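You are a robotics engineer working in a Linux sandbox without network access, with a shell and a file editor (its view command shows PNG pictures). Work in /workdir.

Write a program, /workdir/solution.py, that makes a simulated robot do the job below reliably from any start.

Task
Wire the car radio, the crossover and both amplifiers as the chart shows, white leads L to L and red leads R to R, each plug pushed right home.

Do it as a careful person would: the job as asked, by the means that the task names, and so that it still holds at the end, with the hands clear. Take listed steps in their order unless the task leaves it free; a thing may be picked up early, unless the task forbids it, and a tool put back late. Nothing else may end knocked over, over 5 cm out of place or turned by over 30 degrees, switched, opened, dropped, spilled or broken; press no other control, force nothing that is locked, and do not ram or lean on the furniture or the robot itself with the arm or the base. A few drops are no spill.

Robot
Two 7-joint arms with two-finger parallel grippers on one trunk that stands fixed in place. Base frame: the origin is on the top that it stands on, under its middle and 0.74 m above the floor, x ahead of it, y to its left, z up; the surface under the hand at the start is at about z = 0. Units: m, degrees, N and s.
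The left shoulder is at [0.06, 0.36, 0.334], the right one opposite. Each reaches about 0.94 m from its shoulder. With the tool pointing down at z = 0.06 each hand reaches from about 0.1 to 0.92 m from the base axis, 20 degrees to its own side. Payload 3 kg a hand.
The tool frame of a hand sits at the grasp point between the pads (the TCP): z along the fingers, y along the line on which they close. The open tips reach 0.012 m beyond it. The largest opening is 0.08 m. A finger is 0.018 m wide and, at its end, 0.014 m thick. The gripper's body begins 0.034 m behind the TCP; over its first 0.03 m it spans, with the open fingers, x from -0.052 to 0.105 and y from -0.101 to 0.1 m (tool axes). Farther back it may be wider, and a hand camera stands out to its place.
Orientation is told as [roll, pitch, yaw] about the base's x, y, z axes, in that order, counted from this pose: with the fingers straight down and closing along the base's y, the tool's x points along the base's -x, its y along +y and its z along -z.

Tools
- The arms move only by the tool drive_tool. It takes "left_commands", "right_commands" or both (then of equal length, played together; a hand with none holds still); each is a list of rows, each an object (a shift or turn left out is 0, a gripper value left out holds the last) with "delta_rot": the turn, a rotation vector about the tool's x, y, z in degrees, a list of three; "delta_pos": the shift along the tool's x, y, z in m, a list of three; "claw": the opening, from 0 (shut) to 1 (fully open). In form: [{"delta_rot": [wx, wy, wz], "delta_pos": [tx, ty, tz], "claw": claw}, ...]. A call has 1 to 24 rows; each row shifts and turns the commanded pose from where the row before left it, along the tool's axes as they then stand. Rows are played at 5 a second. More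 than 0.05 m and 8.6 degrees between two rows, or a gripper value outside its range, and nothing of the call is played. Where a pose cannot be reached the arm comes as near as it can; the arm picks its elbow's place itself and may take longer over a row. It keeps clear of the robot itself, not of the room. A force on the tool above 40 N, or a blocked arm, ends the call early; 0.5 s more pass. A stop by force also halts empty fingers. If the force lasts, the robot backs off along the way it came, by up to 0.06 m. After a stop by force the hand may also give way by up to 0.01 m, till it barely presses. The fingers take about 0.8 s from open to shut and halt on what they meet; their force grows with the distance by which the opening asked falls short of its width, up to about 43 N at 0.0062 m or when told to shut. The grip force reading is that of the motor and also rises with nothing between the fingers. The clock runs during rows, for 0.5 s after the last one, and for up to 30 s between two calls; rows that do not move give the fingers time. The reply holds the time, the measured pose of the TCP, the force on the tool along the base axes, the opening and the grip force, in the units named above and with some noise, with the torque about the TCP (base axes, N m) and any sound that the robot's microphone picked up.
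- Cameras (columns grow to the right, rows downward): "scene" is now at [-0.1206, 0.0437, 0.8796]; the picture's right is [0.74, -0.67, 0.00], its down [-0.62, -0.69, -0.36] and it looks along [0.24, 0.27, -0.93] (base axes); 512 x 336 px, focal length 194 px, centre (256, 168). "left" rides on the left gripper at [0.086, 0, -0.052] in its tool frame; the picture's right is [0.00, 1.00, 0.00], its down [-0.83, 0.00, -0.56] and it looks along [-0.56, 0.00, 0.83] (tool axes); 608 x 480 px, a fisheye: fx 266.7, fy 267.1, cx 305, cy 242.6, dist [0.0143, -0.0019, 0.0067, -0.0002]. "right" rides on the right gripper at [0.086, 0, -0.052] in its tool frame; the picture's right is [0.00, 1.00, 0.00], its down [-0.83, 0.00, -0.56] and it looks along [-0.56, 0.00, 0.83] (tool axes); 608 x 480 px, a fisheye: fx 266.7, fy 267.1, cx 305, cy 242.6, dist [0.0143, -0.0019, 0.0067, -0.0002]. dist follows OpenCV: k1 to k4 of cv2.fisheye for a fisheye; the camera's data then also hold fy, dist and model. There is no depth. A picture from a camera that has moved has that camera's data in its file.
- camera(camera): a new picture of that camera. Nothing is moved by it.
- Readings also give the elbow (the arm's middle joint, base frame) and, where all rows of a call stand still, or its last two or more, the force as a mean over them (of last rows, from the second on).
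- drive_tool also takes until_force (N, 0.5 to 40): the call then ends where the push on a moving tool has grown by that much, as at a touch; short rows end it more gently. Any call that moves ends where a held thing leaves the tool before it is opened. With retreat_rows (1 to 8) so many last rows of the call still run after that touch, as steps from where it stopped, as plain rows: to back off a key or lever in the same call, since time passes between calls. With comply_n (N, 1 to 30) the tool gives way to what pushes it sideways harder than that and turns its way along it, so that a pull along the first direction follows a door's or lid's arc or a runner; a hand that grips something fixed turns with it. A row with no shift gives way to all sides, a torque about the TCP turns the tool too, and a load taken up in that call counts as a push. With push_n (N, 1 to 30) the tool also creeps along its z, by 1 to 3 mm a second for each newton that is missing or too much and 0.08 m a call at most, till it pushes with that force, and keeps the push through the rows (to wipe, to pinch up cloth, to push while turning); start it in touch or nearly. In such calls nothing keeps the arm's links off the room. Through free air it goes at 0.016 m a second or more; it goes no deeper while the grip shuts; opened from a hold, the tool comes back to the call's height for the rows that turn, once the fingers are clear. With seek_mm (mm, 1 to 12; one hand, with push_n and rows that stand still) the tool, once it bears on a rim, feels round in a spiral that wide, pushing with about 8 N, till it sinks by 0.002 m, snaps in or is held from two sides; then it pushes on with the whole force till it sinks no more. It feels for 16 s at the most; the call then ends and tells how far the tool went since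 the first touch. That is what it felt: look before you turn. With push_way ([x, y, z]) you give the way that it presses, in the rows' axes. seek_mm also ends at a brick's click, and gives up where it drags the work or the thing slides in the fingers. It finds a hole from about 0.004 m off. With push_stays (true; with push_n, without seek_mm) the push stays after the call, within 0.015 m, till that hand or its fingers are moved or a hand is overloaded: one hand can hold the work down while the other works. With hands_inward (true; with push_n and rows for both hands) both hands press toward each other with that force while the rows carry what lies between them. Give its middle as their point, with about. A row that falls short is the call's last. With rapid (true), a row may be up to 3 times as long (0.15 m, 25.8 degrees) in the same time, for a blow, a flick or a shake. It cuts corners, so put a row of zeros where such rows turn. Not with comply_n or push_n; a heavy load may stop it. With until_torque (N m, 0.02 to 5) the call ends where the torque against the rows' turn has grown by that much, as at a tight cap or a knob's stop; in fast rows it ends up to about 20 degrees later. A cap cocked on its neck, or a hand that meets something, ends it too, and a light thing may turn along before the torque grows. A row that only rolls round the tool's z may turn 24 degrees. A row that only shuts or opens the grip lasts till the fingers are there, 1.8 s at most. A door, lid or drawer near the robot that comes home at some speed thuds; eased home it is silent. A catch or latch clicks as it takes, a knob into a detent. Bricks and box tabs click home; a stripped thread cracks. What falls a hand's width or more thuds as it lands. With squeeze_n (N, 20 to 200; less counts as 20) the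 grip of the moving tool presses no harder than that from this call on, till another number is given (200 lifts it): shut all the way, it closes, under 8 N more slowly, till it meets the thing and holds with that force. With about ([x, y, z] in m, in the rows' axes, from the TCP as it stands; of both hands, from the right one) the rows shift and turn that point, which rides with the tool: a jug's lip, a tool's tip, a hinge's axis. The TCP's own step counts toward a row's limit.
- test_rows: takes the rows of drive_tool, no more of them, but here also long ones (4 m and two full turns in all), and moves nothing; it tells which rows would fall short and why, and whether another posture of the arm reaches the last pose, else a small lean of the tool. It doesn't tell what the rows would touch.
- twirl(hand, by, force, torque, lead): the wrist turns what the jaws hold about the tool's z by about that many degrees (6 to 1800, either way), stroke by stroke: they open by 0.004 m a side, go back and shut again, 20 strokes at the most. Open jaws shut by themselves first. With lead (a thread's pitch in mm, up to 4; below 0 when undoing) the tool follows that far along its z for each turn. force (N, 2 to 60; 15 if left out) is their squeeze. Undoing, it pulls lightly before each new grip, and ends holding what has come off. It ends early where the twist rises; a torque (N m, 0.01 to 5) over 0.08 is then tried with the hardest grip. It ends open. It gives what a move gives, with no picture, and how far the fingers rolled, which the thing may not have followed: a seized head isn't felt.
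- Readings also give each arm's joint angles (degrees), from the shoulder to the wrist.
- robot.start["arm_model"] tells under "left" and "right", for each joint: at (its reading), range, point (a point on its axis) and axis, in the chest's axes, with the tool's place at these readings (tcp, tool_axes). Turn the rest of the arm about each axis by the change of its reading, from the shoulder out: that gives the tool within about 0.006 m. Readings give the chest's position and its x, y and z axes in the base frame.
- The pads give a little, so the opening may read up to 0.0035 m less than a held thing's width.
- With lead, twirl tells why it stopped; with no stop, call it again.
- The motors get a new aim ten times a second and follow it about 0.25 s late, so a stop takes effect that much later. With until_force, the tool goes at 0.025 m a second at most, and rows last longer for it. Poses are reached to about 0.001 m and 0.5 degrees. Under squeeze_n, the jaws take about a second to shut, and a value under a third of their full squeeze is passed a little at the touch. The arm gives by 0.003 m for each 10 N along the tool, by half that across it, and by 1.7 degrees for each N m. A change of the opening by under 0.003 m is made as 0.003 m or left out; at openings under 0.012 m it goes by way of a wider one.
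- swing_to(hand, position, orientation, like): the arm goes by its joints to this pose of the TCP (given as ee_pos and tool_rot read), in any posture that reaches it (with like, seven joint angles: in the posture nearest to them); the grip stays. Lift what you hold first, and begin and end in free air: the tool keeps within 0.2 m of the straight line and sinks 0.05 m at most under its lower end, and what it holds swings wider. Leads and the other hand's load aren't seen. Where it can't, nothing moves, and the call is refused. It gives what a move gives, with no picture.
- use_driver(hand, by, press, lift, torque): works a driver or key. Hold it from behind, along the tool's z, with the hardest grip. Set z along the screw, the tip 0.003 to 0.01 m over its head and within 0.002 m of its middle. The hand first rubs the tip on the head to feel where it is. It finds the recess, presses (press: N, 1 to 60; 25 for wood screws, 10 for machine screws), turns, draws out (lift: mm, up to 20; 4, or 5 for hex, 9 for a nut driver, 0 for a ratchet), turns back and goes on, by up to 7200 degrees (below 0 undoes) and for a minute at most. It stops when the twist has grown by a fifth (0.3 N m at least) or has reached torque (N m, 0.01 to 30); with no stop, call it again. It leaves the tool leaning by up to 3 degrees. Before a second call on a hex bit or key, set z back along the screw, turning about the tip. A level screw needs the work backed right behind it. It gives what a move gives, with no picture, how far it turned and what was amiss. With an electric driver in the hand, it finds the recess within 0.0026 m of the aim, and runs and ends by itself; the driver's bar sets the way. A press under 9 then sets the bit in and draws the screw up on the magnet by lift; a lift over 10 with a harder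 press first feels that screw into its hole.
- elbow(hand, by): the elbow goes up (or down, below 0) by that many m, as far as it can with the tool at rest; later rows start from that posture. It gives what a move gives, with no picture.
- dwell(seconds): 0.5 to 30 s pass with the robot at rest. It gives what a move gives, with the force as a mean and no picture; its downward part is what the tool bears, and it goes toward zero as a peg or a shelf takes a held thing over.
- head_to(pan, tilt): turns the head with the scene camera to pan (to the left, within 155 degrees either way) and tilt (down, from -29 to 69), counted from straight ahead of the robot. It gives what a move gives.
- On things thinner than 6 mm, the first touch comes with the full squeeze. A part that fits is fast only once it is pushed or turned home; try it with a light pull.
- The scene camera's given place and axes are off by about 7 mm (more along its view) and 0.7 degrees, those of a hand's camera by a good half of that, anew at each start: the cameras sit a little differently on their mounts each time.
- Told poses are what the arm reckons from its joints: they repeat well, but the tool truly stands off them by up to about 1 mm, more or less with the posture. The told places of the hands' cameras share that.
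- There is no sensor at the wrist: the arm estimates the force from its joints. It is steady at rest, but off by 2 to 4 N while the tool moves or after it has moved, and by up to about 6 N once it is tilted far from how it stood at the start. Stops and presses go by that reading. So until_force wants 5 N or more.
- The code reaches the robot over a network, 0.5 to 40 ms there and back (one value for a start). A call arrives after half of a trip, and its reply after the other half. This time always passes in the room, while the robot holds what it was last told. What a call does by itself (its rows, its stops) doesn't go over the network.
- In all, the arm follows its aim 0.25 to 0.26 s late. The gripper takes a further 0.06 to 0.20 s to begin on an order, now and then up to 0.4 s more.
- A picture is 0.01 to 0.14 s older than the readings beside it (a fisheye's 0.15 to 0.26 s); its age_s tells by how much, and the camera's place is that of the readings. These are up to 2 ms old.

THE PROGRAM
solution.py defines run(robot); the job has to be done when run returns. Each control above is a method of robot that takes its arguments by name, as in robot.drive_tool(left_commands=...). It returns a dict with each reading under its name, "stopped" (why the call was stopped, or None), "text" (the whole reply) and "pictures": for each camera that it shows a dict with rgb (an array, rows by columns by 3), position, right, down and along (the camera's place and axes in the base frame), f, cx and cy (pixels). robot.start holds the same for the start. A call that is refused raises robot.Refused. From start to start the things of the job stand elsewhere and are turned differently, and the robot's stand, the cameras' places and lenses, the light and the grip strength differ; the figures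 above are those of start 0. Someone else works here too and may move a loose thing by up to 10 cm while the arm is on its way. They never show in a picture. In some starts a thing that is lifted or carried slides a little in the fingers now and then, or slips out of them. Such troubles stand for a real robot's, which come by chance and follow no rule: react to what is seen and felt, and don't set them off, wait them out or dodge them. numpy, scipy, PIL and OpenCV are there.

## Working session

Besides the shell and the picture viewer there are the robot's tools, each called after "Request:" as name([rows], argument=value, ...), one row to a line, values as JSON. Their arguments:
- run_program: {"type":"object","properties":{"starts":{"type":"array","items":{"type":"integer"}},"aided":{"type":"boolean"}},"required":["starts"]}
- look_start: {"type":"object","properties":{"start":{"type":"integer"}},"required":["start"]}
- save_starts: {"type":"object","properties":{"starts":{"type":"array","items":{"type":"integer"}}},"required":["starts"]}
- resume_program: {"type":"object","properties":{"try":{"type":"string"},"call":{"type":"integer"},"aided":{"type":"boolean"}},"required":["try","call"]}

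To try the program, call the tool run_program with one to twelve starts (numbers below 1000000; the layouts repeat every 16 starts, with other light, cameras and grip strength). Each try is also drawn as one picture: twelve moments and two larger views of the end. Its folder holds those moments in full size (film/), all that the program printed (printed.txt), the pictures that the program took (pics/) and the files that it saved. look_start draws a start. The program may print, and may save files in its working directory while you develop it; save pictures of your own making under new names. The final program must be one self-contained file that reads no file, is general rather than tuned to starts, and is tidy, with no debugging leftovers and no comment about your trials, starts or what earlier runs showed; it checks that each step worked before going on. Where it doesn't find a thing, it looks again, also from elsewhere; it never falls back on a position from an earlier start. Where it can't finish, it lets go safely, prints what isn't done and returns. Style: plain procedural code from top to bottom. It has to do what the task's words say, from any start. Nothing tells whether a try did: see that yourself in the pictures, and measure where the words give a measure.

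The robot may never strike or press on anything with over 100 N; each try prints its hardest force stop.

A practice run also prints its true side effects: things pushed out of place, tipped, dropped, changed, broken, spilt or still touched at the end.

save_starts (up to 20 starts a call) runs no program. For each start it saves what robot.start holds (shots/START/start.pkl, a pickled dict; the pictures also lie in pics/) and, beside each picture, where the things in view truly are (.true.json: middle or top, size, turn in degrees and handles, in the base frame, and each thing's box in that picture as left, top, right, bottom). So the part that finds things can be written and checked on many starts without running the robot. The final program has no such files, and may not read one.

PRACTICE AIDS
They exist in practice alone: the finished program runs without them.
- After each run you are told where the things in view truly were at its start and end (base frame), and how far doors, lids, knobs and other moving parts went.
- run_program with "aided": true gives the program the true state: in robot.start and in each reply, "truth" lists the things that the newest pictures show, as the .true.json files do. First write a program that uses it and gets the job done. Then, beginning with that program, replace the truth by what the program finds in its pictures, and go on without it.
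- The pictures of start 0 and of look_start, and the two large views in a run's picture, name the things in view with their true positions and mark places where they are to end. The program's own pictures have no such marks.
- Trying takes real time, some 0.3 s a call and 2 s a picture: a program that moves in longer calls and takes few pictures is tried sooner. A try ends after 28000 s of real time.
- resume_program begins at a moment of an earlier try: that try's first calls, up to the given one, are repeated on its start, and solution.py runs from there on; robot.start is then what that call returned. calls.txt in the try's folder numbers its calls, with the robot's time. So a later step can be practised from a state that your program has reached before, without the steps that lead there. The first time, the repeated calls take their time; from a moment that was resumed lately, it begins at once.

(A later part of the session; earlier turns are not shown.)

```bash
cd /workdir && cat src/50_leads.py src/60_looking.py
```

```text
# ---------------------------------------------------------------- maps of the table

def ramp(values, low, high):
    return np.clip((values - low) / (high - low), 0.0, 1.0)


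def table_view(picture, corner, extent):
    """A map of the table, a millimetre to the pixel, of what looks white, red or golden against it."""
    rows = int(1000 * min(extent[0], front_line() + 0.012 - corner[0]))
    grid = level_grid(corner, (rows, int(1000 * extent[1])), 0.001, PLUG_RADIUS)
    rgb = np.clip(sample(picture, grid), 0, 255)
    bare = rgb[:int(1000 * (front_line() - 0.003 - corner[0]))].astype(np.uint8)
    table = cv2.medianBlur(np.pad(bare, ((0, 40), (0, 0), (0, 0)), mode="reflect"), 45)[:rows]
    red, green, blue = np.moveaxis(np.log((cv2.GaussianBlur(rgb, (0, 0), 0.7) + 5.0) / (table + 5.0)), -1, 0)
    seen = rgb.max(axis=-1) > 4
    sight = picture["position"][:2] - grid[..., :2]
    for shoulder in SHOULDER.values():
        towards = shoulder - grid[..., :2]
        share = np.clip((towards * sight).sum(-1) / ((sight ** 2).sum(-1) + 1e-9), 0.0, 1.0)
        seen &= np.linalg.norm(towards - share[..., None] * sight, axis=-1) > 0.085
    seen &= (grid[..., 0] < front_line()) | (table.max(axis=-1) > 25)
    maps = {"red": ramp(red - green, 0.28, 0.6),
            "white": ramp(green + 0.6 * np.minimum(red - green, 0.2), 0.16, 0.52) * ramp(green - blue, 0.2, 0.05),
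            "gold": ramp(green - blue, 0.08, 0.28) * ramp(red, 0.05, 0.3),
            "weight": (0.3 / np.linalg.norm(grid - picture["position"], axis=-1)) ** 3}
    view = {name: (values * seen).astype(np.float32) for name, values in maps.items()}
    view["clutter"] = np.minimum(view["red"] + view["white"] + view["gold"], 1.0)
    view.update(corner=np.asarray(corner), camera=picture["position"], picture=picture)
    return view


def read_map(image, corner, points):
    """The values of a map at these points."""
    cells = ((points[..., :2] - corner) * 1000.0).astype(np.float32)
    flat = cells.reshape(-1, cells.shape[-2], 2)
    values = [cv2.remap(image, part[..., 1], part[..., 0], cv2.INTER_LINEAR)
              for part in np.split(flat, range(30000, len(flat), 30000))]
    return np.concatenate(values).reshape(cells.shape[:-1])


def look_up(view, layer, points):
    """What one of the view's maps shows along the lines of sight through these points in the room."""
    camera = view["camera"]
    return read_map(view[layer], view["corner"], camera + (points - camera) * (camera[2] - PLUG_RADIUS) / (camera[2] - points[..., 2:]))


def level_map(views, layer, height):
    """A map of how far all views agree that there is something of this layer at this height."""
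    total, weight = 0.02, 0.05
    for view in views:
        scale = (view["camera"][2] - PLUG_RADIUS) / (view["camera"][2] - height)
        row, column = (view["camera"][:2] - view["corner"]) * 1000.0 * (1.0 - scale)
        values, weights = (cv2.warpAffine(view[name], np.array([[scale, 0, column], [0, scale, row]]), view[name].shape[::-1],
                                          flags=cv2.INTER_LINEAR | cv2.WARP_INVERSE_MAP) for name in (layer, "weight"))
        total, weight = total + values * weights, weight + weights
    return total / weight


def patch(spots, ahead, aside):
    """For each spot the points that lie so many millimetres ahead of it and beside it."""
    ahead, aside = (0.001 * values.ravel() for values in np.meshgrid(ahead, aside))
    forward = unit_vector(spots[:, 3])[:, None]
    points = np.repeat(spots[:, None, :3], len(ahead), axis=1)
    points[..., :2] += forward * ahead[:, None] + forward[..., ::-1] * [-1, 1] * aside[:, None]
    return points


# ---------------------------------------------------------------- finding the plugs

def plug_score(view, colour, spots):
    """How much each spot looks like the middle of a plug's body: about 1 for a plain one."""
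    def mean(layer, ahead, aside):
        return look_up(view, layer, patch(spots, ahead, aside)).mean(axis=1)

    along = (-10.5, -7, -3.5, 0, 3.5, 7, 10.5)
    return (mean(colour, along, (-4.5, -2, 2, 4.5)) - 0.5 * mean(colour, along, (-8.5, 8.5))
            - 0.5 * mean(colour, (14, 17, 21, 25), (-4.5, -2, 2, 4.5)) - 0.3 * mean(colour, (-15, -18), (-6, 6))
            + 0.3 * mean(colour, (-15, -19, -23), (-1, 1)) + 0.6 * mean("gold", (13.5, 15.5, 18, 21), (-2.5, 0, 2.5))
            - 0.3)


def joint_score(views, colour, spots):
    """The plug score over all views, in which the near ones count most."""
    weights = [look_up(view, "weight", spots[:, None, :3])[:, 0] for view in views]
    return sum(weight * plug_score(view, colour, spots) for view, weight in zip(views, weights)) / (sum(weights) + 0.01)


def settled(views, colour, spot, rise):
    """The spot close to this one that looks most like a plug, and its score."""
    steps = np.array(list(itertools.product(range(-2, 3), range(-2, 3), (-rise, 0.0, rise) if rise else (0.0,), range(-2, 3))))
    for size in (1.0, 0.4):
        near = spot + size * steps * [0.0007, 0.0007, 1.0, 3.0]
        scores = joint_score(views, colour, near)
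        spot = near[scores.argmax()]
    return spot, scores.max()


def same_plug(spots, spot):
    """Whether the spots lie on the plug at this spot."""
    offset = spots[..., :2] - spot[:2]
    return ((np.abs(offset @ unit_vector(spot[3])) < 0.022) & (np.abs(offset @ unit_vector(spot[3] + 90.0)) < 0.009)
            & (np.abs(spots[..., 2] - spot[2]) < 0.014))


def plugs_in_view(view, colour):
    """The spots at which one view shows a plug, taken to lie on the table."""
    thick = np.argwhere(cv2.GaussianBlur(view[colour], (0, 0), 3.5)[::2, ::2] > 0.62) * 0.002 + view["corner"]
    spots = np.column_stack([np.repeat(thick, 30, axis=0), np.full(30 * len(thick), PLUG_RADIUS),
                             np.tile(np.arange(0.0, 360.0, 12.0), len(thick))])
    scores = plug_score(view, colour, spots) if len(spots) else np.zeros(0)
    found = []
    while len(scores) and scores.max() > 0.35:
        found.append(spots[scores.argmax()])
        scores[same_plug(spots, found[-1])] = 0.0
    return found


def on_sight_line(view, spot, heights):
    """The spots at these heights that the view shows in the same place as this one."""
    shares = (view["camera"][2] - heights) / (view["camera"][2] - spot[2])
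    return np.column_stack([view["camera"] + shares[:, None] * (spot[:3] - view["camera"]), np.full(len(heights), spot[3])])


def standing_spot(socket):
    """The spot of a plug that is home in this socket."""
    place, yaw = socket_place(socket)
    return np.array([*(place[:2] - BODY_TO_MOUTH * unit_vector(yaw)), place[2], yaw])


def loose_plugs(views, colour):
    """The spots of the plugs of this colour that are not in a socket, the plainest first."""
    found = []
    heights = np.arange(PLUG_RADIUS, 0.065, 0.002)
    for view in views:
        for spot in plugs_in_view(view, colour):
            if abs(spot[1] - view["camera"][1]) < 0.40:
                line = on_sight_line(view, spot, heights)
                found.append(settled(views, colour, line[(joint_score(views, colour, line) - 3.0 * heights).argmax()], 0.002))
    standing = [standing_spot(socket) for socket in S["plugged"] if socket[1] == colour]
    plugs = list(standing)
    for spot, score in sorted(found, key=lambda item: -item[1]):
        if score > 0.33 and (spot[0] < front_line() - 0.002 or spot[2] > 0.05) and not any(same_plug(spot, other) for other in plugs):
            plugs.append(spot)
    return plugs[len(standing):6]


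def seat_gap(views, socket):
    """How far the plug in this socket stands out beyond home, or None if there is none in it."""
    spot, colour = standing_spot(socket), socket[1]
    body = patch(spot[None], range(-14, -1, 2), (-4, -2, 2, 4))
    weights = [look_up(view, "weight", body).mean() for view in views]
    if sum(weight * look_up(view, colour, body).mean() for view, weight in zip(views, weights)) < 0.5 * sum(weights):
        return None
    along, edges = np.arange(-4.0, 20.0, 0.25), 0.0
    for view, weight in zip(views, weights):
        strip = sample(view["picture"], patch(spot[None], along, (-3, -1, 1, 3)).reshape(4, -1, 3)).mean(axis=0)
        signal = strip[:, 0] - strip[:, 1] if colour == "red" else strip[:, 2]
        edges = edges + weight ** 2 * np.correlate(signal, [1.0] * 12 + [-1.0] * 12) / (np.median(signal[:40]) + 5.0)
    return 0.001 * (13.5 - along[12 + edges.argmax()])


# ---------------------------------------------------------------- tracing the cords

def cord_costs(views, colour):
    """For every height a map of what it costs a cord of this colour to run through a place."""
    other = COLOURS[colour == COLOURS[0]]
    for view in views:
        view["likely"] = cv2.GaussianBlur(np.maximum(view[colour], 0.55 * view[other]), (0, 0), 1.0)
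    return np.array([2.0 * ramp(level_map(views, "likely", height), 0.8, 0.0) ** 1.5 + 2.0 * height for height in CORD_HEIGHTS])


def follow_cord(costs, corner, start):
    """Beam search along a cord: for every step the likeliest ends, their costs and their parents."""
    turns, rises = (values.ravel() for values in np.meshgrid([0.0, 3, -3, 7, -7, 12, -12, 20, -20], [0, -1, 1]))
    level_step = CORD_HEIGHTS[1] - CORD_HEIGHTS[0]
    strides = np.sqrt(CORD_STEP ** 2 - (0.7 * rises * level_step) ** 2)
    ends, totals, bends, steps = start[None], np.zeros(1), np.zeros(1), []
    for _ in range(int(1.15 * CORD_LENGTH / CORD_STEP)):
        yaws = ends[:, 3:] + turns
        grown = np.column_stack([(ends[:, None, :2] + strides[:, None] * unit_vector(yaws)).reshape(-1, 2),
                                 np.clip(ends[:, 2:3] + rises * level_step, CORD_HEIGHTS[0], CORD_HEIGHTS[-1]).ravel(), yaws.ravel()])
        cells = np.rint((grown[:, [2, 0, 1]] - [CORD_HEIGHTS[0], *corner]) / [level_step, 0.001, 0.001]).astype(int)
        seen = costs.ravel()[np.ravel_multi_index(cells.T, costs.shape, mode="clip")]
        sums = seen + (totals[:, None] + 0.12 * (turns / 15) ** 2 + 0.25 * ((turns - bends[:, None]) / 10) ** 2 + 0.1 * np.abs(rises)).ravel()
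        order = np.argsort(sums)[:3000]
        kept = order[np.sort(np.unique(np.floor(grown[order] / [0.003, 0.002, 0.005, 9.0]) @ [1e8, 1e5, 1e3, 1.0], return_index=True)[1])[:500]]
        ends, totals, bends = grown[kept], sums[kept], turns[kept % len(turns)]
        steps.append((ends, totals, kept // len(turns)))
    return steps


def cord_path(steps, last, index):
    path = []
    for ends, _, parents in steps[last::-1]:
        path.append(ends[index])
        index = parents[index]
    return np.array(path[::-1])


def cord_start(spot):
    """Where the cord leaves the plug at this spot, and its heading there."""
    return np.array([*(spot[:2] - 0.018 * unit_vector(spot[3])), spot[2], spot[3] + 180.0])


def cord_links(costs, corner, ends):
    """For pairs of these ends the likeliest cord between them, as (cost, path from the first to the second).

    Each end is also given as much of its cord as is plain to see.
    """
    links = {}
    for first, end in enumerate(ends):
        steps = follow_cord(costs, corner, cord_start(end["spot"]))
        sure = [step for step, (_, totals, _) in enumerate(steps[:int(CORD_LENGTH / CORD_STEP)]) if totals[0] < 6 + 0.35 * step]
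        end["cord"] = cord_path(steps, max(sure, default=0), 0)
        for second, other in enumerate(ends):
            goal = cord_start(other["spot"])
            for step in range(int(0.8 * CORD_LENGTH / CORD_STEP), len(steps) * (second != first)):
                tips, totals, _ = steps[step]
                sums = (totals + (((tips[:, :3] - goal[:3]) / [0.004, 0.004, 0.008]) ** 2).sum(axis=1)
                        + (wrap(tips[:, 3] - goal[3] + 180.0) / 20) ** 2 + (((step + 1) * CORD_STEP - CORD_LENGTH) / 0.012) ** 2)
                if sums.min() < links.get((first, second), (LOST_CORD,))[0]:
                    path = cord_path(steps, step, sums.argmin())
                    links[first, second] = sums.min(), path
                    links[second, first] = sums.min(), path[::-1] + [0.0, 0.0, 0.0, 180.0]
    return links


def pairings(items):
    if not items:
        yield []
    for k in range(1, len(items)):
        for rest in pairings(items[1:k] + items[k + 1:]):
            yield [(items[0], items[k])] + rest


def partner_of(socket):
    return next((link[link[0] == socket[0]], socket[1]) for link in CHART if socket[0] in link)


def unlikeness(first, second):
    """What speaks against two ends being of one lead, apart from the cords."""
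    cost = 0.0
    for end, other in ((first, second), (second, first)):
        if end and end["socket"]:
            partner = partner_of(end["socket"])
            if (other and other["socket"]) != (partner if partner in S["plugged"] else None):
                cost += 20.0
    if first and second:
        now = np.array([first["spot"][:2], second["spot"][:2]])
        if any(np.abs(now - before).max() < 0.008 or np.abs(now[::-1] - before).max() < 0.008 for before in S["pairs seen"]):
            cost -= 20.0
    return cost


def trace_leads(views):
    """The leads, each with its two ends. An end has a spot, a cord and perhaps a socket; it is None if it was not seen."""
    leads = []
    for colour in COLOURS:
        ends = [{"spot": standing_spot(socket), "socket": socket} for socket in S["plugged"] if socket[1] == colour]
        ends += [{"spot": spot, "socket": None} for spot in loose_plugs(views, colour)]
        links = cord_links(cord_costs(views, colour), views[0]["corner"], ends)
        ends += [None] * (6 - len(ends))
        ranked = sorted((sum(links.get(pair, (LOST_CORD,))[0] + unlikeness(ends[pair[0]], ends[pair[1]])
                             for pair in pairs), pairs) for pairs in pairings(list(range(6))))
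        for first, second in ranked[0][1]:
            for pair in ((first, second), (second, first)):
                if pair in links:
                    ends[pair[0]]["cord"] = links[pair][1]
            rival = min(cost for cost, pairs in ranked if (first, second) not in pairs)
            leads.append({"colour": colour, "ends": (ends[first], ends[second]), "margin": rival - ranked[0][0],
                          "cost": links.get((first, second), (LOST_CORD,))[0]})
    return leads


# ---------------------------------------------------------------- looking round

def lookout(hand, y, height=0.26):
    return make_pose(hand, [0.35, y, height], 0.0, 20.0)


def swing(hand, pose, like=None):
    """Go to the pose by the joints, in whatever posture reaches it; True if the hand arrived."""
    options = {} if like is None else {"like": like}
    try:
        keep(S["robot"].swing_to(hand=hand, position=pose[:3].tolist(), orientation=wrap(pose[3:]).tolist(), **options))
    except S["robot"].Refused:
        return False
    return np.linalg.norm(pose_of(hand)[:3] - pose[:3]) < 0.01


def go_aloft(hand, goal):
    """Lift the empty hand clear and bring it to a high pose, with the elbow straight above the arm's base."""
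    here = pose_of(hand)
    clear = raised(here, max(here[2], HOVER_HEIGHT))
    arrived = move(hand, [clear] + route(hand, clear, goal))
    if not arrived or abs(reading(hand, "joint angles")[2]) > 20:
        turn = -SIDE[hand] * heading_of(goal[:2] - SHOULDER[hand])
        arrived = swing(hand, goal, [turn, -15.0, 0.0, 140.0, 0.0, 35.0, turn])
    return arrived


def station(hand):
    """The y at which a hand waits and looks while the other one works."""
    return S["units"]["crossover"][1] + {"left": 0.22, "right": -0.34}[hand]


def make_room(hand, reach):
    """Take the other hand out of the way of this one, which is to go as far as these y."""
    other = OTHER[hand]
    side, middle = SIDE[other], S["units"]["crossover"][1]
    needed = min(max(side * y for y in reach) + 0.40, side * middle + {"left": 0.40, "right": 0.85}[other])
    if side * pose_of(other)[1] < needed - 0.02:
        go_aloft(other, lookout(other, side * needed))


def find_units():
    """Find the four units from above; True if all were found."""
    pictures = []
    for shift, height in ((0.0, 0.26), (-0.14, 0.30), (0.08, 0.22)):
        goals = {"left": 0.33 + shift, "right": -0.17 + shift}
        for hand in sorted(HANDS, key=lambda hand: SIDE[hand] * (pose_of(hand)[1] - goals[hand])):
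            go_aloft(hand, lookout(hand, goals[hand], height))
        pictures += [photograph(hand) for hand in HANDS]
        middle = find_top("crossover", pictures, (0.3, -0.4), (0.35, 1.1))
        if middle is not None:
            units = {unit: find_top(unit, pictures, middle[:2] - [0.05, 0.65], (0.27, 1.1)) for unit in UNITS}
            if all(place is not None for place in units.values()):
                S["units"].update(units)
                return True
    return False


def measure_sockets():
    """Look at the sockets from close by with both hands; True if every unit was measured."""
    pictures = []
    for back, height in ((0.03, 0.10), (0.05, 0.115), (0.015, 0.125)):
        x, y = S["units"]["crossover"][:2]
        for hand, stops in (("right", ((-0.12, -25), (-0.28, 25), (-0.40, -20))), ("left", ((-0.06, 25), (0.12, -25), (0.22, 20)))):
            make_room(hand, [y + offset for offset, _ in stops])
            for offset, yaw in stops:
                if move(hand, [make_pose(hand, [x - back, y + offset, height], yaw)]):
                    pictures.append(photograph(hand))
            go_aloft(hand, lookout(hand, station(hand)))
        adjust(ring_sightings(pictures, 0.039))
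        rings = adjust(ring_sightings(pictures, 0.0))
        pairs = [socket[0] for _, socket, _ in rings]
        cameras = [picture["camera"] for picture, _, _ in rings]
        if all(pairs.count(pair) >= 2 for link in CHART for pair in link) and all(cameras.count(hand) >= 8 for hand in HANDS):
            return True
    return False


def survey(shift):
    """Four views that cover the table in front of the units, taken this far to the left of their usual places."""
    middle, views = S["units"]["crossover"][1] - 0.06, []
    first = min(HANDS, key=lambda hand: abs(pose_of(hand)[1] - middle))
    second = OTHER[first]
    behind = make_pose(first, [0.22, min(middle + shift, 0.12), 0.26], 0.0, 10.0)
    make_room(first, [middle + shift, behind[1]])
    for hand, pose in ((first, behind), (first, lookout(first, middle + shift)),
                       (first, lookout(first, station(first) + shift)), (second, lookout(second, station(second) + shift))):
        go_aloft(hand, pose)
        views.append(table_view(photograph(hand), (0.03, middle - 0.56), (0.4, 1.14)))
    return views
```

```bash
cd /workdir && cat src/30_camera.py src/40_units.py; cat dev/debug.py dev/watch.py dev/sum.sh dev/lg.sh dev/build.sh
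```

```text
# ---------------------------------------------------------------- pictures

def remounted(picture, error):
    """The picture with its camera shifted and turned (in its own axes) by the mount's error."""
    axes = picture["told_axes"]
    return dict(picture, position=picture["told_position"] + axes @ error[:3],
                axes=axes @ Rotation.from_rotvec(error[3:]).as_matrix())


def prepared(raw, camera):
    picture = {"rgb": np.asarray(raw["rgb"])[..., :3], "camera": camera,
               "told_position": np.asarray(raw["position"], float),
               "told_axes": np.stack([raw["right"], raw["down"], raw["along"]], axis=1),
               "focal": np.array([raw["f"], raw.get("fy", raw["f"])]),
               "centre": np.array([raw["cx"], raw["cy"]]),
               "dist": np.asarray(raw["dist"]) if raw.get("model") == "fisheye" else None}
    return remounted(picture, S["mount"][camera])


def photograph(hand):
    """A picture from a hand's camera, taken once the arm has come to rest."""
    keep(S["robot"].dwell(seconds=0.5))
    picture = prepared(listen(S["robot"].camera(camera=hand))["pictures"][hand], hand)
    picture["pose"] = pose_of(hand)
    return picture


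def project(picture, points):
    local = (np.asarray(points) - picture["position"]) @ picture["axes"]
    if picture["dist"] is None:
        return picture["centre"] + picture["focal"] * local[..., :2] / np.maximum(local[..., 2:], 1e-6)
    radius = np.hypot(local[..., 0], local[..., 1]) + 1e-12
    angle = np.arctan2(radius, local[..., 2])
    bent = angle * np.polyval([*picture["dist"][::-1], 1.0], angle ** 2)
    return picture["centre"] + picture["focal"] * local[..., :2] * (bent / radius)[..., None]


def sample(picture, points, image=None):
    """The picture's colours at a grid of points in the room."""
    pixels = project(picture, points).astype(np.float32)
    image = picture["rgb"] if image is None else image
    return cv2.remap(image, pixels[..., 0], pixels[..., 1], cv2.INTER_CUBIC).astype(np.float32)


def level_grid(corner, shape, pitch, height):
    """Points of a level plane; rows run along x and columns along y."""
    rows, columns = np.indices(shape)
    return np.stack([corner[0] + rows * pitch, corner[1] + columns * pitch, np.full(shape, height)], axis=-1)


# ---------------------------------------------------------------- the units and their sockets

def top_colour(unit, rgb):
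    """Where the picture has the colour of this unit's top."""
    red, green, blue = np.moveaxis(cv2.GaussianBlur(rgb, (0, 0), 1.0) + 4.0, -1, 0)
    if unit == "crossover":
        return (blue > 1.2 * red) & (blue > 1.05 * green)
    if unit == "treble":
        return (red > 1.6 * green) & (blue > 0.65 * green)
    if unit == "bass":
        return (red > 1.02 * green) & (red < 1.6 * green) & (green > 1.3 * blue)
    return (red > 0.97 * green) & (red < 1.35 * green) & (blue > 0.75 * green) & (blue < 1.15 * green) & (green > 20)


def find_top(unit, pictures, corner, extent):
    """The middle of the unit's front edge, sought in a level window, or None."""
    depth, width, height = UNITS[unit]["size"]
    pitch = 0.002
    grid = level_grid(corner, (int(extent[0] / pitch), int(extent[1] / pitch)), pitch, height)
    inner = (int(width / pitch) | 1, int(depth / pitch) | 1)
    outer = (inner[0] + 12, inner[1] + 12)
    best, place = 0.25, None
    for picture in pictures:
        mask = top_colour(unit, sample(picture, grid)).astype(np.float32)
        on, around = (cv2.boxFilter(mask, -1, size, normalize=False, borderType=cv2.BORDER_CONSTANT)
                      for size in (inner, outer))
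        score = on / np.prod(inner) - 0.5 * (around - on) / (np.prod(outer) - np.prod(inner))
        slant = np.abs(grid[..., 1] - picture["position"][1]) / picture["position"][2]
        _, value, _, (column, row) = cv2.minMaxLoc(score / (1.0 + 0.5 * slant ** 2))
        if value > best:
            best, place = value, np.array([grid[row, column, 0] - depth / 2, grid[row, column, 1], 0.0])
    return place


def socket_place(socket, units=None):
    """The mouth of a socket, given as (pair, colour), and the yaw of a plug that stands in it."""
    pair, colour = socket
    unit = next(name for name in UNITS if pair in UNITS[name]["pairs"])
    x, y, yaw = (units or S["units"])[unit]
    side = (UNITS[unit]["pairs"][pair] + SOCKET_SIDE[colour]) * unit_vector(yaw + 90.0)
    return np.array([x + side[0], y + side[1], SOCKET_HEIGHT]), yaw


def ring_match(picture, place, yaw, colour, sideways, upward):
    """How well a ring matches round this place on a front: scores, and the points they belong to."""
    pitch, half = 0.0004, 30
    ups, sides = (np.arange(-half - int(reach / pitch), half + int(reach / pitch) + 1) * pitch
                  for reach in (upward, sideways))
    points = place + sides[None, :, None] * [*unit_vector(yaw + 90.0), 0.0] + ups[:, None, None] * [0.0, 0.0, 1.0]
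    rgb = sample(picture, points)
    strength = rgb[..., 0] - rgb[..., 1] if colour == "red" else rgb.min(axis=-1)
    radius = np.hypot(*np.mgrid[-half:half + 1, -half:half + 1]) * pitch
    ring = cv2.GaussianBlur(((radius < 0.008) & (radius > 0.0025)).astype(np.float32), (0, 0), 1.3)
    return cv2.matchTemplate(strength, ring, cv2.TM_CCOEFF_NORMED), points[half:-half, half:-half]


def find_ring(picture, place, yaw, colour, search):
    """The middle of the socket's ring close to this place, or None."""
    match, points = ring_match(picture, place, yaw, colour, search, search)
    _, value, _, (column, row) = cv2.minMaxLoc(match)
    if value < 0.78 or not (0 < row < match.shape[0] - 1 and 0 < column < match.shape[1] - 1):
        return None
    up, side = ((line[0] - line[2]) / (2 * (line[0] - 2 * line[1] + line[2]) - 1e-9)
                for line in (match[row - 1:row + 2, column], match[row, column - 1:column + 2]))
    return points[row, column] + up * (points[1, 0] - points[0, 0]) + side * (points[0, 1] - points[0, 0])


def front_shift(picture, sockets, search):
    """The level shift that lays a unit's sockets best onto the rings in the picture."""
    best, shift = -1.0, None
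    for ahead in np.arange(-search, search + 0.001, 0.003):
        total = 0.0
        for socket in sockets:
            place, yaw = socket_place(socket)
            match, points = ring_match(picture, place + [ahead, 0, 0], yaw, socket[1], search, 0.0013)
            total = total + match.max(axis=0)
        if total.max() > best:
            best, shift = total.max(), points[len(points) // 2, total.argmax()] - place
    return shift


def ring_sightings(pictures, search):
    """Every ring that the pictures show from close by, with its pixel."""
    sightings = []
    for picture, unit in itertools.product(pictures, UNITS):
        picture = remounted(picture, S["mount"][picture["camera"]])
        sockets = [socket for socket in itertools.product(UNITS[unit]["pairs"], COLOURS)
                   if np.linalg.norm(socket_place((socket[0], "red"))[0] - picture["position"]) < 0.28]
        shift = front_shift(picture, sockets, search) if sockets and search else 0.0
        for socket in sockets:
            place, yaw = socket_place(socket)
            ring = find_ring(picture, place + shift, yaw, socket[1], 0.005)
            if ring is not None:
                sightings.append((picture, socket, project(picture, ring)))
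    return sightings


def adjust(sightings):
    """Fit the units' places and the hand cameras' mounts to the sighted rings."""
    rough = np.concatenate([S["units"][unit] for unit in UNITS])
    spread = np.array([0.02, 0.02, 1.5] * len(UNITS) + [0.004, 0.004, 0.006, 0.007, 0.007, 0.007] * 2)
    expected = np.concatenate([rough * np.tile([1, 1, 0], len(UNITS)), np.zeros(12)])

    def unpack(values):
        return dict(zip(UNITS, values[:-12].reshape(-1, 3))), dict(zip(HANDS, values[-12:].reshape(2, 6)))

    def misses(values):
        units, mounts = unpack(values)
        seen = [project(remounted(picture, mounts[picture["camera"]]), socket_place(socket, units)[0]) - pixel
                for picture, socket, pixel in sightings]
        return np.concatenate([*seen, 0.4 * (values - expected) / spread])

    first = np.concatenate([rough, *(S["mount"][hand] for hand in HANDS)])
    fit = least_squares(misses, first, loss="soft_l1", f_scale=0.6, x_scale=spread, max_nfev=30)
    units, mounts = unpack(fit.x)
    S["units"].update(units)
    S["mount"].update(mounts)
    errors = np.linalg.norm(fit.fun[:2 * len(sightings)].reshape(-1, 2), axis=1)
    return [sighting for sighting, error in zip(sightings, errors) if error < 1.5]



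import pickle, time
np.set_printoptions(suppress=True, linewidth=200)
DBG = {"round": 0, "notes": [], "expect": None}
def log(*a):
    with open("log.txt", "a") as f: print("   ", *a, file=f)
def note(hand, hold, socket):
    DBG["notes"].append((photograph(hand), hold, socket, dict(S["units"]), DBG["round"])); pickle.dump(DBG["notes"], open("notes.pkl", "wb"))
def show(views, leads, plan):
    DBG["round"] += 1
    st = {k: v for k, v in S.items() if k not in ("robot", "reply")} | {"pictures": [v["picture"] for v in views], "calls": getattr(S["robot"], "calls", 0)}
    pickle.dump(st, open("state%02d.pkl" % DBG["round"], "wb"))
    corner = views[0]["corner"]; grid = level_grid(corner, (410, 1140), 0.001, 0.006)
    nearest = np.argmin([np.linalg.norm(grid - v["picture"]["position"], axis=-1) for v in views], axis=0)
    im = np.choose(nearest[..., None], [sample(v["picture"], grid) for v in views])
    im = (255 * (np.clip(im, 0, 255) / 255) ** 0.7).astype(np.uint8).copy()
    px = lambda q: np.ascontiguousarray(np.round((np.asarray(q)[..., :2] - corner) * 1000).astype(np.int32)[..., ::-1])
    pt = lambda q: tuple(px(q).tolist())
    for k, lead in enumerate(leads):
        col = [(0, 0, 255), (0, 200, 255), (255, 0, 255)][k % 3]
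        for end in lead["ends"]:
            if end and not end["socket"]: cv2.circle(im, pt(end["spot"][:2] + 0.03 * unit_vector(end["spot"][3])), 3, col, -1)
        for end in lead["ends"][:1] if lead["cost"] < LOST_CORD else lead["ends"]:
            if end:
                for q in end["cord"][::2]: cv2.circle(im, pt(q), 1, col, -1)
    if DBG["expect"] is not None:
        cv2.circle(im, pt(DBG["expect"]), 14, (255, 255, 255), 1); DBG["expect"] = None
    text = "%d t=%d c=%d in=%d" % (DBG["round"], S["reply"]["clock"], st["calls"], len(S["plugged"]))
    if plan:
        g = plan["grip"]; spot = g["pose"][None, [0, 1, 2, 5]]
        cv2.polylines(im, [px(patch(spot, (-9, 9), (-25, 25))[0][[0, 1, 3, 2]])], True, (0, 255, 0) if g["hand"] == "left" else (255, 128, 0), 2)
        cv2.arrowedLine(im, pt(g["pose"]), pt(plan["goal"]), (255, 255, 0), 1, tipLength=0.05)
        if "expect" in plan:
            DBG["expect"] = plan["expect"]
            cv2.arrowedLine(im, *[pt(q) for q in patch(plan["expect"][None], (-20, 25), (0,))[0]], (0, 0, 255), 2, tipLength=0.3)
        text += " %s %s b%.2f %s %s cost %.1f %s %s %s" % (g["hand"], g["kind"], g["behind"], g["pose"][[0, 1, 2, 5]].round(3).tolist(), g["style"].tolist(), plan["cost"],
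                                                      "PLUG" if plan["plugs in"] else "clear" if "clears" in plan else "shift", "/".join(plan["job"]["socket"]), plan["goal"][[0, 1, 5]].round(2).tolist())
    cv2.putText(im, text, (5, 16), 0, 0.5, (255, 255, 0), 1)
    cv2.imwrite("round%02d.png" % DBG["round"], im[..., ::-1])
    with open("log.txt", "a") as f:
        print(text, "|", " ".join("%s%d/%d" % (l["colour"][0], l["cost"], l["margin"]) for l in leads), file=f)

import pickle, re, time
np.set_printoptions(suppress=True, linewidth=200)
def log(*a):
    with open("log.txt", "a") as f: print("   ", *a, file=f)
class Watched:
    def __init__(self, robot):
        self.robot, self.start, self.Refused, self.press, self.calls = robot, robot.start, robot.Refused, 0, 0
    def __getattr__(self, name):
        def call(**kw):
            try:
                r = getattr(self.robot, name)(**kw)
            except self.Refused as e:
                log("  !", name, "refused", str(e)[:150]); raise
            self.calls += 1
            m = re.search(r"trunk or arm so far: (\d+)", r["text"])
            tag = "  ! call %d t=%s %s" % (self.calls, r.get("clock"), name)
            if m and int(m.group(1)) > self.press:
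                self.press = int(m.group(1)); log(tag, "ARM PRESS", self.press, r.get("left_ee_pos"), r.get("right_ee_pos"), r.get("left_joint angles"), r.get("right_joint angles"))
            if r.get("heard") and "snap" not in str(r["heard"]): log(tag, "heard", r["heard"])
            if r.get("stopped") and "as much as was asked" not in r["stopped"]: log(tag, r["stopped"][:130])
            for line in r["text"].split("\n"):
                if "out of reach" in line or "fall short" in line: log(tag, line[:190])
            return r
        return call
real_run = run
def run(robot):
    real_run(Watched(robot))
#!/bin/bash
# one line per try
for d in "$@"; do f=$d/log.txt; echo "$(basename $d) rounds $(grep -c '^[0-9]' $f) plug $(grep -c PLUG $f) shift $(grep -c ' shift \| clear ' $f) nogrip $(grep -c 'no grip' $f) level $(grep -c levelled $f) seek $(grep -c '^ *seek' $f) pop $(grep -c 'heard.*pop' $f) thud $(grep -c 'heard.*thud' $f) stop40 $(grep -c '! .*40 N' $f) carry $(grep -c 'carry ended' $f) arm $(grep -c 'ARM PRESS' $f) | $(tail -1 $d/printed.txt | cut -c1-90)"; done
#!/bin/bash
# compact log
grep -v "fall short\|light grip\|close score\|gaps\|took \|heights\|squeeze\|^ *press\|commanded pose is now the measured one$" $1/log.txt | sed -E 's/the commanded pose.*//; s/\(the readings are from after the stop\)//; s/ hand out of reach, approached as far as the arm can//; s/; another posture.*//; s/\.0([],])/\1/g; s/  +/ /g; s/the force on the tool //; s/ c=([0-9]+) in=/ c\1 in/; s/\[0, 0, 0, 0\] //; s/ b0.00//; s/\/[0-9]+( |$)/ /g; s/, /,/g; s/ +$//; s/\(row [0-9]+: the arm would meet the other arm;/(other arm/' | awk '/^ ?push/{ if ($0 ~ /\*/) next } {print}' | cut -c1-${2:-170}
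#!/bin/bash
cd /workdir; cat src/*.py "$@" > solution.py; python3 -m py_compile solution.py
```

```bash
cd /workdir && dev/sum.sh runs/025_* ; grep -h "ARM PRESS\|thud" runs/025_*/log.txt | cut -c1-260; for s in 25 27; do echo == $s; grep -B6 -A2 "ARM PRESS" runs/025_start$s/log.txt | cut -c1-200; done
```

```text
025_start22 rounds 33 plug 14 shift 15 nogrip 4 level 3 seek 2 pop 2 thud 1 stop40 0 carry 1 arm 0 | All six leads are wired and every plug is home.
025_start24 rounds 41 plug 18 shift 19 nogrip 1 level 2 seek 2 pop 1 thud 2 stop40 0 carry 2 arm 0 | All six leads are wired and every plug is home.
025_start25 rounds 21 plug 13 shift 7 nogrip 0 level 1 seek 2 pop 0 thud 0 stop40 0 carry 0 arm 1 | All six leads are wired and every plug is home.
025_start26 rounds 91 plug 30 shift 60 nogrip 25 level 14 seek 9 pop 10 thud 0 stop40 1 carry 13 arm 0 | Not done: these sockets are not wired as the chart shows: bass white, high red, treble red
025_start27 rounds 29 plug 15 shift 14 nogrip 5 level 2 seek 2 pop 0 thud 1 stop40 0 carry 2 arm 2 | All six leads are wired and every plug is home.
025_start29 rounds 23 plug 13 shift 9 nogrip 2 level 1 seek 1 pop 0 thud 0 stop40 1 carry 1 arm 0 | All six leads are wired and every plug is home.
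      ! call 522 t=891.5 drive_tool heard thud
      ! call 463 t=853.6 drive_tool heard thud
      ! call 489 t=896.3 drive_tool heard thud
      ! call 398 t=664.2 drive_tool ARM PRESS 40 [0.3522, 0.4327, 0.2496] [0.35, -0.2662, 0.2596] [31.4, -35.7, -43.1, 154.9, -24.6, 74.2, 9.2] [23.1, -26.1, -8.1, 153.8, 2.2, 71.4, 15.3]
      ! call 49 t=65.0 drive_tool heard thud
      ! call 184 t=273.1 drive_tool ARM PRESS 59 [0.3489, 0.2416, 0.2584] [0.3504, -0.598, 0.2603] [40.2, -26.1, -21.1, 152.9, -1.8, 70.7, 23.3] [-58.7, -16.1, 23.9, 144.2, -5.8, 67.0, -33.3]
      ! call 929 t=1546.1 drive_tool ARM PRESS 60 [0.349, 0.2424, 0.2575] [0.3514, -0.4109, 0.2595] [40.9, -26.5, -22.2, 153.2, -2.2, 70.2, 23.7] [-2.6, -27.1, -5.6, 154.5, -5.1, 72.8, -4.5]
== 25
    gaps basw:-0.2 loww:0.2 higw:-0.2 trew:-0.5 lowr:-0.2 basr:0.0
10 t=616 c=373 in=6 left plug b0.00 [0.246, 0.116, 0.014, -157.8] [0.0, 0.0, 0.0, 0.0] cost 1.6 PLUG radio/red [0.36, 0.3, 0.16] | w14/185 w80/154 w5/154 r12/201 r5/168 r6/168
    heights 0.0068 [5. 5. 5. 5. 5. 2. 2. 2.]
    close score 1.19
    took plug moved by [-1.1  0.3  0.  -1.8] 0.0107
    push -13.8:0 -12.0:0 -10.7:4 -9.8:6 -8.4:9 -7.4:12 -3.9:7* -3.2:10*
      ! call 398 t=664.2 drive_tool ARM PRESS 40 [0.3522, 0.4327, 0.2496] [0.35, -0.2662, 0.2596] [31.4, -35.7, -43.1, 154.9, -24.6, 74.2, 9.2] [23.1, -26.1, -8.1, 153.8, 2.2, 71.4, 15.3]
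      ! call 398 t=664.2 drive_tool stopped in row 7 (left hand): the arm was blocked; the commanded pose is now the measured one
    gaps basw:0.2 loww:0.0 higw:-0.5 trew:-0.5 lowr:-0.2 basr:0.2 radr:-0.2
== 27
    gaps radr:0.0 inr:-0.2
4 t=218 c=152 in=2 left plug b0.00 [0.263, -0.198, 0.014, -70.8] [0.0, 180.0, 0.0, 0.0] cost 0.3 PLUG high/white [0.36, 0.04, -180.03] | w10/183 w6/183 w5/184 r8/85 r6/188 r5/85
    heights 0.0088 [9. 9. 9. 9. 9. 9. 9. 9.]
    close score 1.35
    took plug moved by [ 1.  -1.7  0.  -1.8] 0.0105
    push -15.0:2 -13.3:3 -12.9:8 -11.2:7 -7.4:3* -6.4:5* -6.4:11*
      ! call 184 t=273.1 drive_tool ARM PRESS 59 [0.3489, 0.2416, 0.2584] [0.3504, -0.598, 0.2603] [40.2, -26.1, -21.1, 152.9, -1.8, 70.7, 23.3] [-58.7, -16.1, 23.9, 144.2, -5.8, 67.0, -33.3]
      ! call 184 t=273.1 drive_tool stopped in row 9 (left hand): the arm was blocked (forearm on something outside); the commanded pose is now the measured one
    gaps radr:-0.2 inr:-0.8 higw:-0.2
--
    not in reach left [ 0.278 -0.36   0.012  0.     0.     5.   ] [  0.184  -0.188   0.021   0.      0.    -85.   ]
      ! call 912 t=None test_rows left hand would fall short: row 6, 8 (row 6: the arm would meet the other arm; short by 0.023 m and 5.0 degrees; another posture of the arm reaches the last pose)
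    not in reach left [   0.297   -0.341    0.014    0.       9.    -126.   ] [   0.204   -0.208    0.021    0.       9.    -216.   ]
25 t=1524 c=913 in=11 right cord b0.10 [0.284, -0.359, 0.015, 5.0] [0.0, -30.0, 24.0, 0.0] cost 5.2 shift low/white [0.23, -0.55, -55.0] | w9/150 w8/151 w80/150 r9/249 r8/250 r21/249
    close score 0.57
    no grip [-0.0004  0.0001  0.0028] 0.0156
      ! call 929 t=1546.1 drive_tool ARM PRESS 60 [0.349, 0.2424, 0.2575] [0.3514, -0.4109, 0.2595] [40.9, -26.5, -22.2, 153.2, -2.2, 70.2, 23.7] [-2.6, -27.1, -5.6, 154.5, -5.1, 72.8, -4.5]
      ! call 929 t=1546.1 drive_tool stopped in row 9 (left hand): the arm was blocked (forearm on something outside); the commanded pose is now the measured one
    gaps radr:-0.2 inr:-0.2 higw:-0.8 trew:-0.8 trer:-0.2 higr:-0.5 radw:-0.2 inw:-0.8 basr:0.5 lowr:-0.5 basw:-0.2
```

```bash
cd /workdir && dev/lg.sh runs/025_start26 150 | head -90
```

```text
1 t=47 c44 in0 right plug [0.305,-0.123,0.015,93] [0,0,0,-2.5] cost 1.5 clear bass/white [0.3,-0.18,3] | w5 w7 w9 r6 r4 r4
2 t=93 c70 in0 right plug [0.294,-0.135,0.014,66] cost 1.7 clear bass/white [0.3,-0.18,6] | w7 w6 w7 r4 r12 r4
3 t=141 c97 in0 left plug [0.303,-0.039,0.015,-75] [0,0,0,2.5] cost 0.4 PLUG treble/white [0.36,-0.13,0.36] | w7 w5 w6 r10 r4 r4
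4 t=201 c139 in1 left cord b0.08 [0.316,-0.051,0.012,-11.639] cost 1.7 shift high/white [0.25,-0.05,-11.64] | w8 w5 w6 r7 r4 r4
5 t=246 c166 in1 left plug [0.338,-0.047,0.014,10.8] cost 0.1 PLUG high/white [0.36,0.09,-0.1] | w8 w5 w7 r6 r4 r4
6 t=312 c210 in2 left cord b0.13 [0.257,-0.369,0.014,-128.8] [0,165,-12,0] cost 3.3 shift low/red [0.22,0.06,-248.8] | w8 w5 w6 r8 r5 r4
7 t=391 c238 in2 left plug [0.299,-0.042,0.015,-67.8] [0,0,0,2.5] cost 2.8 clear low/red [0.18,-0.12,-67.8] | w12 w5 w5 r4 r3 r4
8 t=439 c263 in2 left cord b0.09 [0.288,-0.215,0.012,-85] [0,180,0,0] cost 3.0 shift bass/white [0.23,-0.22,-145] | w13 w5 w5 r6 r4 r4
9 t=481 c287 in2 right plug [0.301,-0.18,0.014,16.8] cost 0.2 PLUG bass/white [0.36,-0.32,0.1] | w15 w6 w6 r6 r5 r5
10 t=545 c328 in3 right plug [0.261,-0.119,0.014,61.2] cost 0.6 PLUG low/white [0.36,0.01,-0.1] | w14 w8 w5 r6 r4 r4
 push -14.2:0 -12.3:0 -10.3:0 -9.0:2 -7.8:3 -7.3:7 -7.1:10 -7.0:16
 seek None [11.7 -0.1 -5.7]
 push -4.2:4 -3.6:8 -3.2:11 -2.9:16 -1.9:19 -0.2:19 0.1:23
 ! call 367 t=626.1 drive_tool stopped in row 3 (right hand): passed its limit at 40 N ; the commande
 seek None [17.3 -4.8 -3.2] passed its limit
 push
11 t=673 c393 in3 left plug [0.268,-0.131,0.014,19.2] cost 0.8 PLUG low/white [0.36,0.01,-0.1] | w15 w9 w6 r10 r4 r4
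 levelled at 0.0125 0.0108 35.8
12 t=754 c450 in4 left cord b0.28 [0.186,0.064,0.012,-216.8] cost 2.8 shift bass/red [0.18,0.08,-246.8] | w17 w9 w6 r7 r4 r4
13 t=837 c478 in4 left plug [0.213,-0.109,0.014,-79.8] cost 0.2 PLUG low/red [0.36,-0.03,-0.1] | w10 w10 w6 r6 r80 r4
14 t=902 c520 in5 left plug [0.181,-0.125,0.014,-72] cost 0.4 PLUG bass/red [0.36,-0.35,0.1] | w10 w11 w6 r5 r6 r4
 not in reach right [ 0.253 0.157 0.013 0. 0. 85.8 ] [ 0.364 0.332 0.038 0. 0. 180.038]
15 t=972 c562 in6 left plug [0.253,0.155,0.015,-94.2] [0,0,12,0] cost 0.6 PLUG radio/white [0.37,0.33,0.04] | w10 w9 w5 r8 r6 r4
16 t=1038 c605 in7 right plug [0.212,0.189,0.014,97.2] [0,180,0,0] cost 0.4 PLUG in/white [0.36,0.17,179.9] | w10 w12 w6 r10 r10 r3
17 t=1101 c644 in8 right cord b0.12 [0.339,0.243,0.015,229.8] [0,-30,24,0] cost 6.1 shift in/red [0.28,0.25,229.8] | w9 w12 w8 r9 r14 r4
 no grip [0.0002 0.0004 0.0068] 0.0166
18 t=1133 c666 in8 left plug [0.346,0.136,0.016,-88.8] [0,0,0,5] cost 7.4 shift in/red [0.3,0.14,-28.8] | w10 w12 w10 r9 r13 r4
19 t=1186 c695 in8 right cord b0.37 [0.122,0.109,0.012,83.8] cost 2.3 shift high/red [0.27,0.24,53.8] | w9 w11 w8 r9 r4 r7
20 t=1269 c722 in8 left cord b0.12 [0.277,0.098,0.012,-126.4] cost 2.5 shift high/red [0.21,0.08,-66.4] | w14 w12 w9 r9 r8 r25
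21 t=1322 c749 in8 right plug [0.271,-0.008,0.014,121.8] [0,180,0,0] cost 0.2 PLUG treble/red [0.36,-0.16,180.36] | w11 w10 w8 r8 r5 r6
22 t=1384 c789 in9 left plug [0.199,0.049,0.014,-238.8] cost 0.2 PLUG high/red [0.36,0.06,-0.1] | w13 w13 w8 r10 r10 r6
23 t=1451 c833 in10 right cord b0.34 [0.235,0.26,0.012,92] [0,30,0,0] cost 3.2 shift radio/red [0.31,0.38,32] | w16 w12 w8 r9 r80 r6
 carry ended stopped in row 5 (right hand): changed by as much as was asked;
24 t=1500 c859 in10 right cord b0.18 [0.219,0.256,0.014,142] [0,180,-12,0] cost 3.1 shift in/red [0.15,0.13,172] | w15 w13 w10 r10 r80 r8
 carry ended stopped in row 5 (right hand): changed by as much as was asked;
25 t=1553 c886 in10 right cord b0.18 [0.219,0.252,0.012,142] [0,180,0,0] cost 4.1 shift in/red [0.15,0.13,172] | w16 w12 w11 r9 r80 r7
 carry ended stopped in row 5 (right hand): changed by as much as was asked;
26 t=1612 c913 in10 left cord b0.12 [0.322,-0.259,0.071,-56.6] cost 5.9 shift radio/red [0.21,-0.18,-26.6] | w21 w13 w23 r11 r80 r80
 not in reach left [ 0.246 -0.194 0.012 0. 0. -243.8 ] [ 0.34 0.24 0.021 0. 0. -93.8 ]
 not in reach left [ 0.261 -0.225 0.012 0. 0. -72.8 ] [ 0.155 -0.074 0.021 0. 0. -72.8 ]
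27 t=1651 c938 in10 left cord b0.23 [0.246,-0.189,0.012,-85.8] cost 8.3 shift radio/red [0.22,0.07,-145.8] | w15 w13 w11 r9 r80 r75
 no grip [-0.0002 0.0002 0.0035] 0.0158
28 t=1685 c960 in10 left plug [0.303,0.02,0.033,-132] cost 8.0 shift radio/red [0.28,0.06,-132] | w14 w12 w11 r9 r80 r80
 no grip [ 0. -0. 0.0001] 0.0054
29 t=1725 c984 in10 left cord b0.40 [0.338,-0.26,0.035,-172] cost 4.9 shift radio/red [0.3,-0.25,-172] | w17 w13 w11 r10 r80 r22
30 t=1765 c1003 in10 left cord b0.05 [0.343,-0.283,0.035,9] cost 5.7 shift in/red [0.27,-0.2,9] | w15 w12 w11 r9 r80 r22
31 t=1798 c1022 in10 right cord b0.20 [0.338,-0.157,0.032,138.6] cost 7.2 shift radio/red [0.28,0.02,168.6] | w15 w12 w10 r9 r80 r80
 carry ended stopped in row 1 (right hand): changed by as much as was asked;
 ! call 1030 t=1813.4 drive_tool heard pop
32 t=1835 c1048 in9 right plug [0.348,-0.168,0.015,-13.8] [0,0,0,2.5] cost 0.9 PLUG treble/red [0.36,-0.16,0.36] | w16 w13 w11 r11 r80 r80
 push -13.9:0 -11.9:0 -9.8:0 -9.2:2 -9.1:8 -9.1:13
 seek None [8.8 0.2 3.1] it sank and bears again,or is held fro
 push -6.6:4 -6.4:10 -6.0:15 -5.5:20
 seek None [ 9.1 0.3 -1.5] it sank and bears again,or is held fro
 push -6.3:3 -6.1:10 -5.7:16 -5.4:21
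33 t=1933 c1110 in9 left plug [0.341,-0.168,0.014,-16.2] cost 1.2 PLUG treble/red [0.36,-0.16,0.36] | w13 w11 w11 r10 r80 r80
 levelled at 0.0191 0.0104 18.5
 levelled at 0.0124 0.0108 35.8
34 t=2015 c1174 in10 right cord b0.06 [0.292,-0.023,0.033,97.8] cost 8.4 shift radio/red [0.23,0.06,37.8] | w16 w11 w10 r9 r80 r80
 carry ended stopped in row 5 (right hand): changed by as much as was asked;
 ! call 1183 t=2034.0 drive_tool heard pop
35 t=2059 c1201 in9 left cord b0.09 [0.15,-0.003,0.012,-225.8] cost 2.7 shift treble/red [0.24,0.11,-135.8] | w12 w13 w11 r15 r30 r69
36 t=2116 c1228 in9 left plug [0.327,-0.038,0.035,-116.8] [-0.004,200,0,0] cost 5.5 PLUG treble/red [0.36,-0.16,-179.64] | w12 w15 w10 r14 r34 r80
37 t=2144 c1245 in9 left cord b0.10 [0.266,-0.086,0.012,-26.1] cost 6.1 shift treble/red [0.19,0.09,-56.1] | w11 w15 w11 r14 r35 r80
38 t=2170 c1263 in9 left cord b0.12 [0.247,-0.076,0.012,-23.1] cost 6.1 shift treble/red [0.18,0.05,-23.1] | w10 w15 w10 r15 r35 r80
39 t=2196 c1282 in9 left cord b0.14 [0.23,-0.064,0.012,-43.1] cost 6.2 shift treble/red [0.19,0.09,-43.1] | w11 w15 w11 r14 r36 r80
40 t=2220 c1299 in9 left cord b0.16 [0.215,-0.052,0.012,-31.1] cost 6.5 shift treble/red [0.23,-0.01,28.9] | w10 w16 w11 r14 r35 r80
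41 t=2244 c1316 in9 left plug [0.318,-0.044,0.034,-151.2] cost 5.9 PLUG treble/red [0.36,-0.16,0.36] | w9 w15 w11 r14 r80 r80
42 t=2289 c1343 in9 left plug [0.18,0.015,0.014,-116.2] [-0.004,20,0,0] cost 2.0 PLUG treble/red [0.36,-0.16,0.36] | w10 w10 w10 r14 r80 r80
 levelled at 0.0154 0.0104 35.8
43 t=2365 c1393 in10 left cord b0.05 [0.337,-0.158,0.036,-34.8] [0,180,0,0] cost 9.7 shift in/red [0.16,0.04,-154.8] | w12 w12 w10 r14 r80 r80
 carry ended stopped in row 2 (left hand): changed by as much as was asked;
 ! call 1401 t=2378.9 drive_tool heard pop
44 t=2403 c1418 in9 left plug [0.373,-0.187,0.016,-9.6] [0,0,-9,2.5] cost 1.4 PLUG treble/red [0.36,-0.16,0.36] | w10 w13 w10 r14 r80 r80
 levelled at 0.0195 0.0101 32.4
 push -14.7:0 -12.7:0 -10.8:0 -10.7:4 -10.6:8 -10.6:12
 seek None [16.9 -2.8 4.2] it sank and bears again,or is held from
 push
 seek None [16.9 2.3 -0.2] the held thing left the tool; the comman
 push
45 t=2490 c1478 in9 left plug [0.353,-0.169,0.014,-10.8] cost 0.9 PLUG treble/red [0.36,-0.16,0.36] | w10 w10 w11 r15 r80 r80
 levelled at 0.0137 0.0104 36.1
46 t=2558 c1530 in10 left plug [0.329,-0.034,0.034,30.8] [0,-10,0,0] cost 10.3 shift in/red [0.26,0.09,30.8] | w12 w14 w10 r15 r80 r80
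 no grip [ 0.0004 -0.0001 0.0004] 0.0043
47 t=2581 c1551 in10 | w12 w13 w10 r14 r80 r80
48 t=2613 c1569 in10 right cord b0.06 [0.286,-0.05,0.047,95] [0,30,0,0] cost 8.7 shift in/red [0.21,0.07,95] | w12 w14 w10 r16 r80 r80
 no grip [0.0007 0.0002 0.0007] 0.0
 ! call 1578 t=2628.9 drive_tool heard pop
49 t=2649 c1592 in9 left plug [0.313,-0.047,0.033,-140] [-0.004,10,0,0] cost 5.5 PLUG treble/red [0.36,-0.16,0.36] | w10 w11 w11 r15 r80 r80
50 t=2694 c1620 in9 right cord b0.10 [0.294,-0.014,0.012,135.2] [0,15,0,0] cost 2.7 shift treble/red [0.2,0.05,105.2] | w9 w15 w11 r14 r67 r80
```

```bash
cd /workdir && grep -H "ARM PRESS" runs/0{19,20,21,22,23,24,25}*/log.txt | sed -E 's/drive_tool//; s/runs.//; s/.log.txt: *//' | cut -c1-200; grep -h -i "so far" runs/025_start27/calls.txt | head -2 | cut -c1-600; ls runs/025_start27 | head -20; sed -n 180,186p runs/025_start27/calls.txt | cut -c1-200
```

```text
025_start25! call 398 t=664.2  ARM PRESS 40 [0.3522, 0.4327, 0.2496] [0.35, -0.2662, 0.2596] [31.4, -35.7, -43.1, 154.9, -24.6, 74.2, 9.2] [23.1, -26.1, -8.1, 153.8, 2.2, 71.4, 15.3]
025_start27! call 184 t=273.1  ARM PRESS 59 [0.3489, 0.2416, 0.2584] [0.3504, -0.598, 0.2603] [40.2, -26.1, -21.1, 152.9, -1.8, 70.7, 23.3] [-58.7, -16.1, 23.9, 144.2, -5.8, 67.0, -33.3]
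025_start27! call 929 t=1546.1  ARM PRESS 60 [0.349, 0.2424, 0.2575] [0.3514, -0.4109, 0.2595] [40.9, -26.5, -22.2, 153.2, -2.2, 70.2, 23.7] [-2.6, -27.1, -5.6, 154.5, -5.1, 72.8, -4.5]
calls.txt
film
film.png
log.txt
notes.pkl
pics
printed.txt
round01.png
round02.png
round03.png
round04.png
round05.png
round06.png
round07.png
round08.png
round09.png
round10.png
round11.png
round12.png
round13.png
180 267.2 s camera
181 268.7 s drive_tool
182 269.7 s dwell
183 269.7 s camera
184 273.1 s drive_tool
185 274.3 s swing_to
186 275.3 s dwell
grep: runs/021*/log.txt: No such file or directory
```

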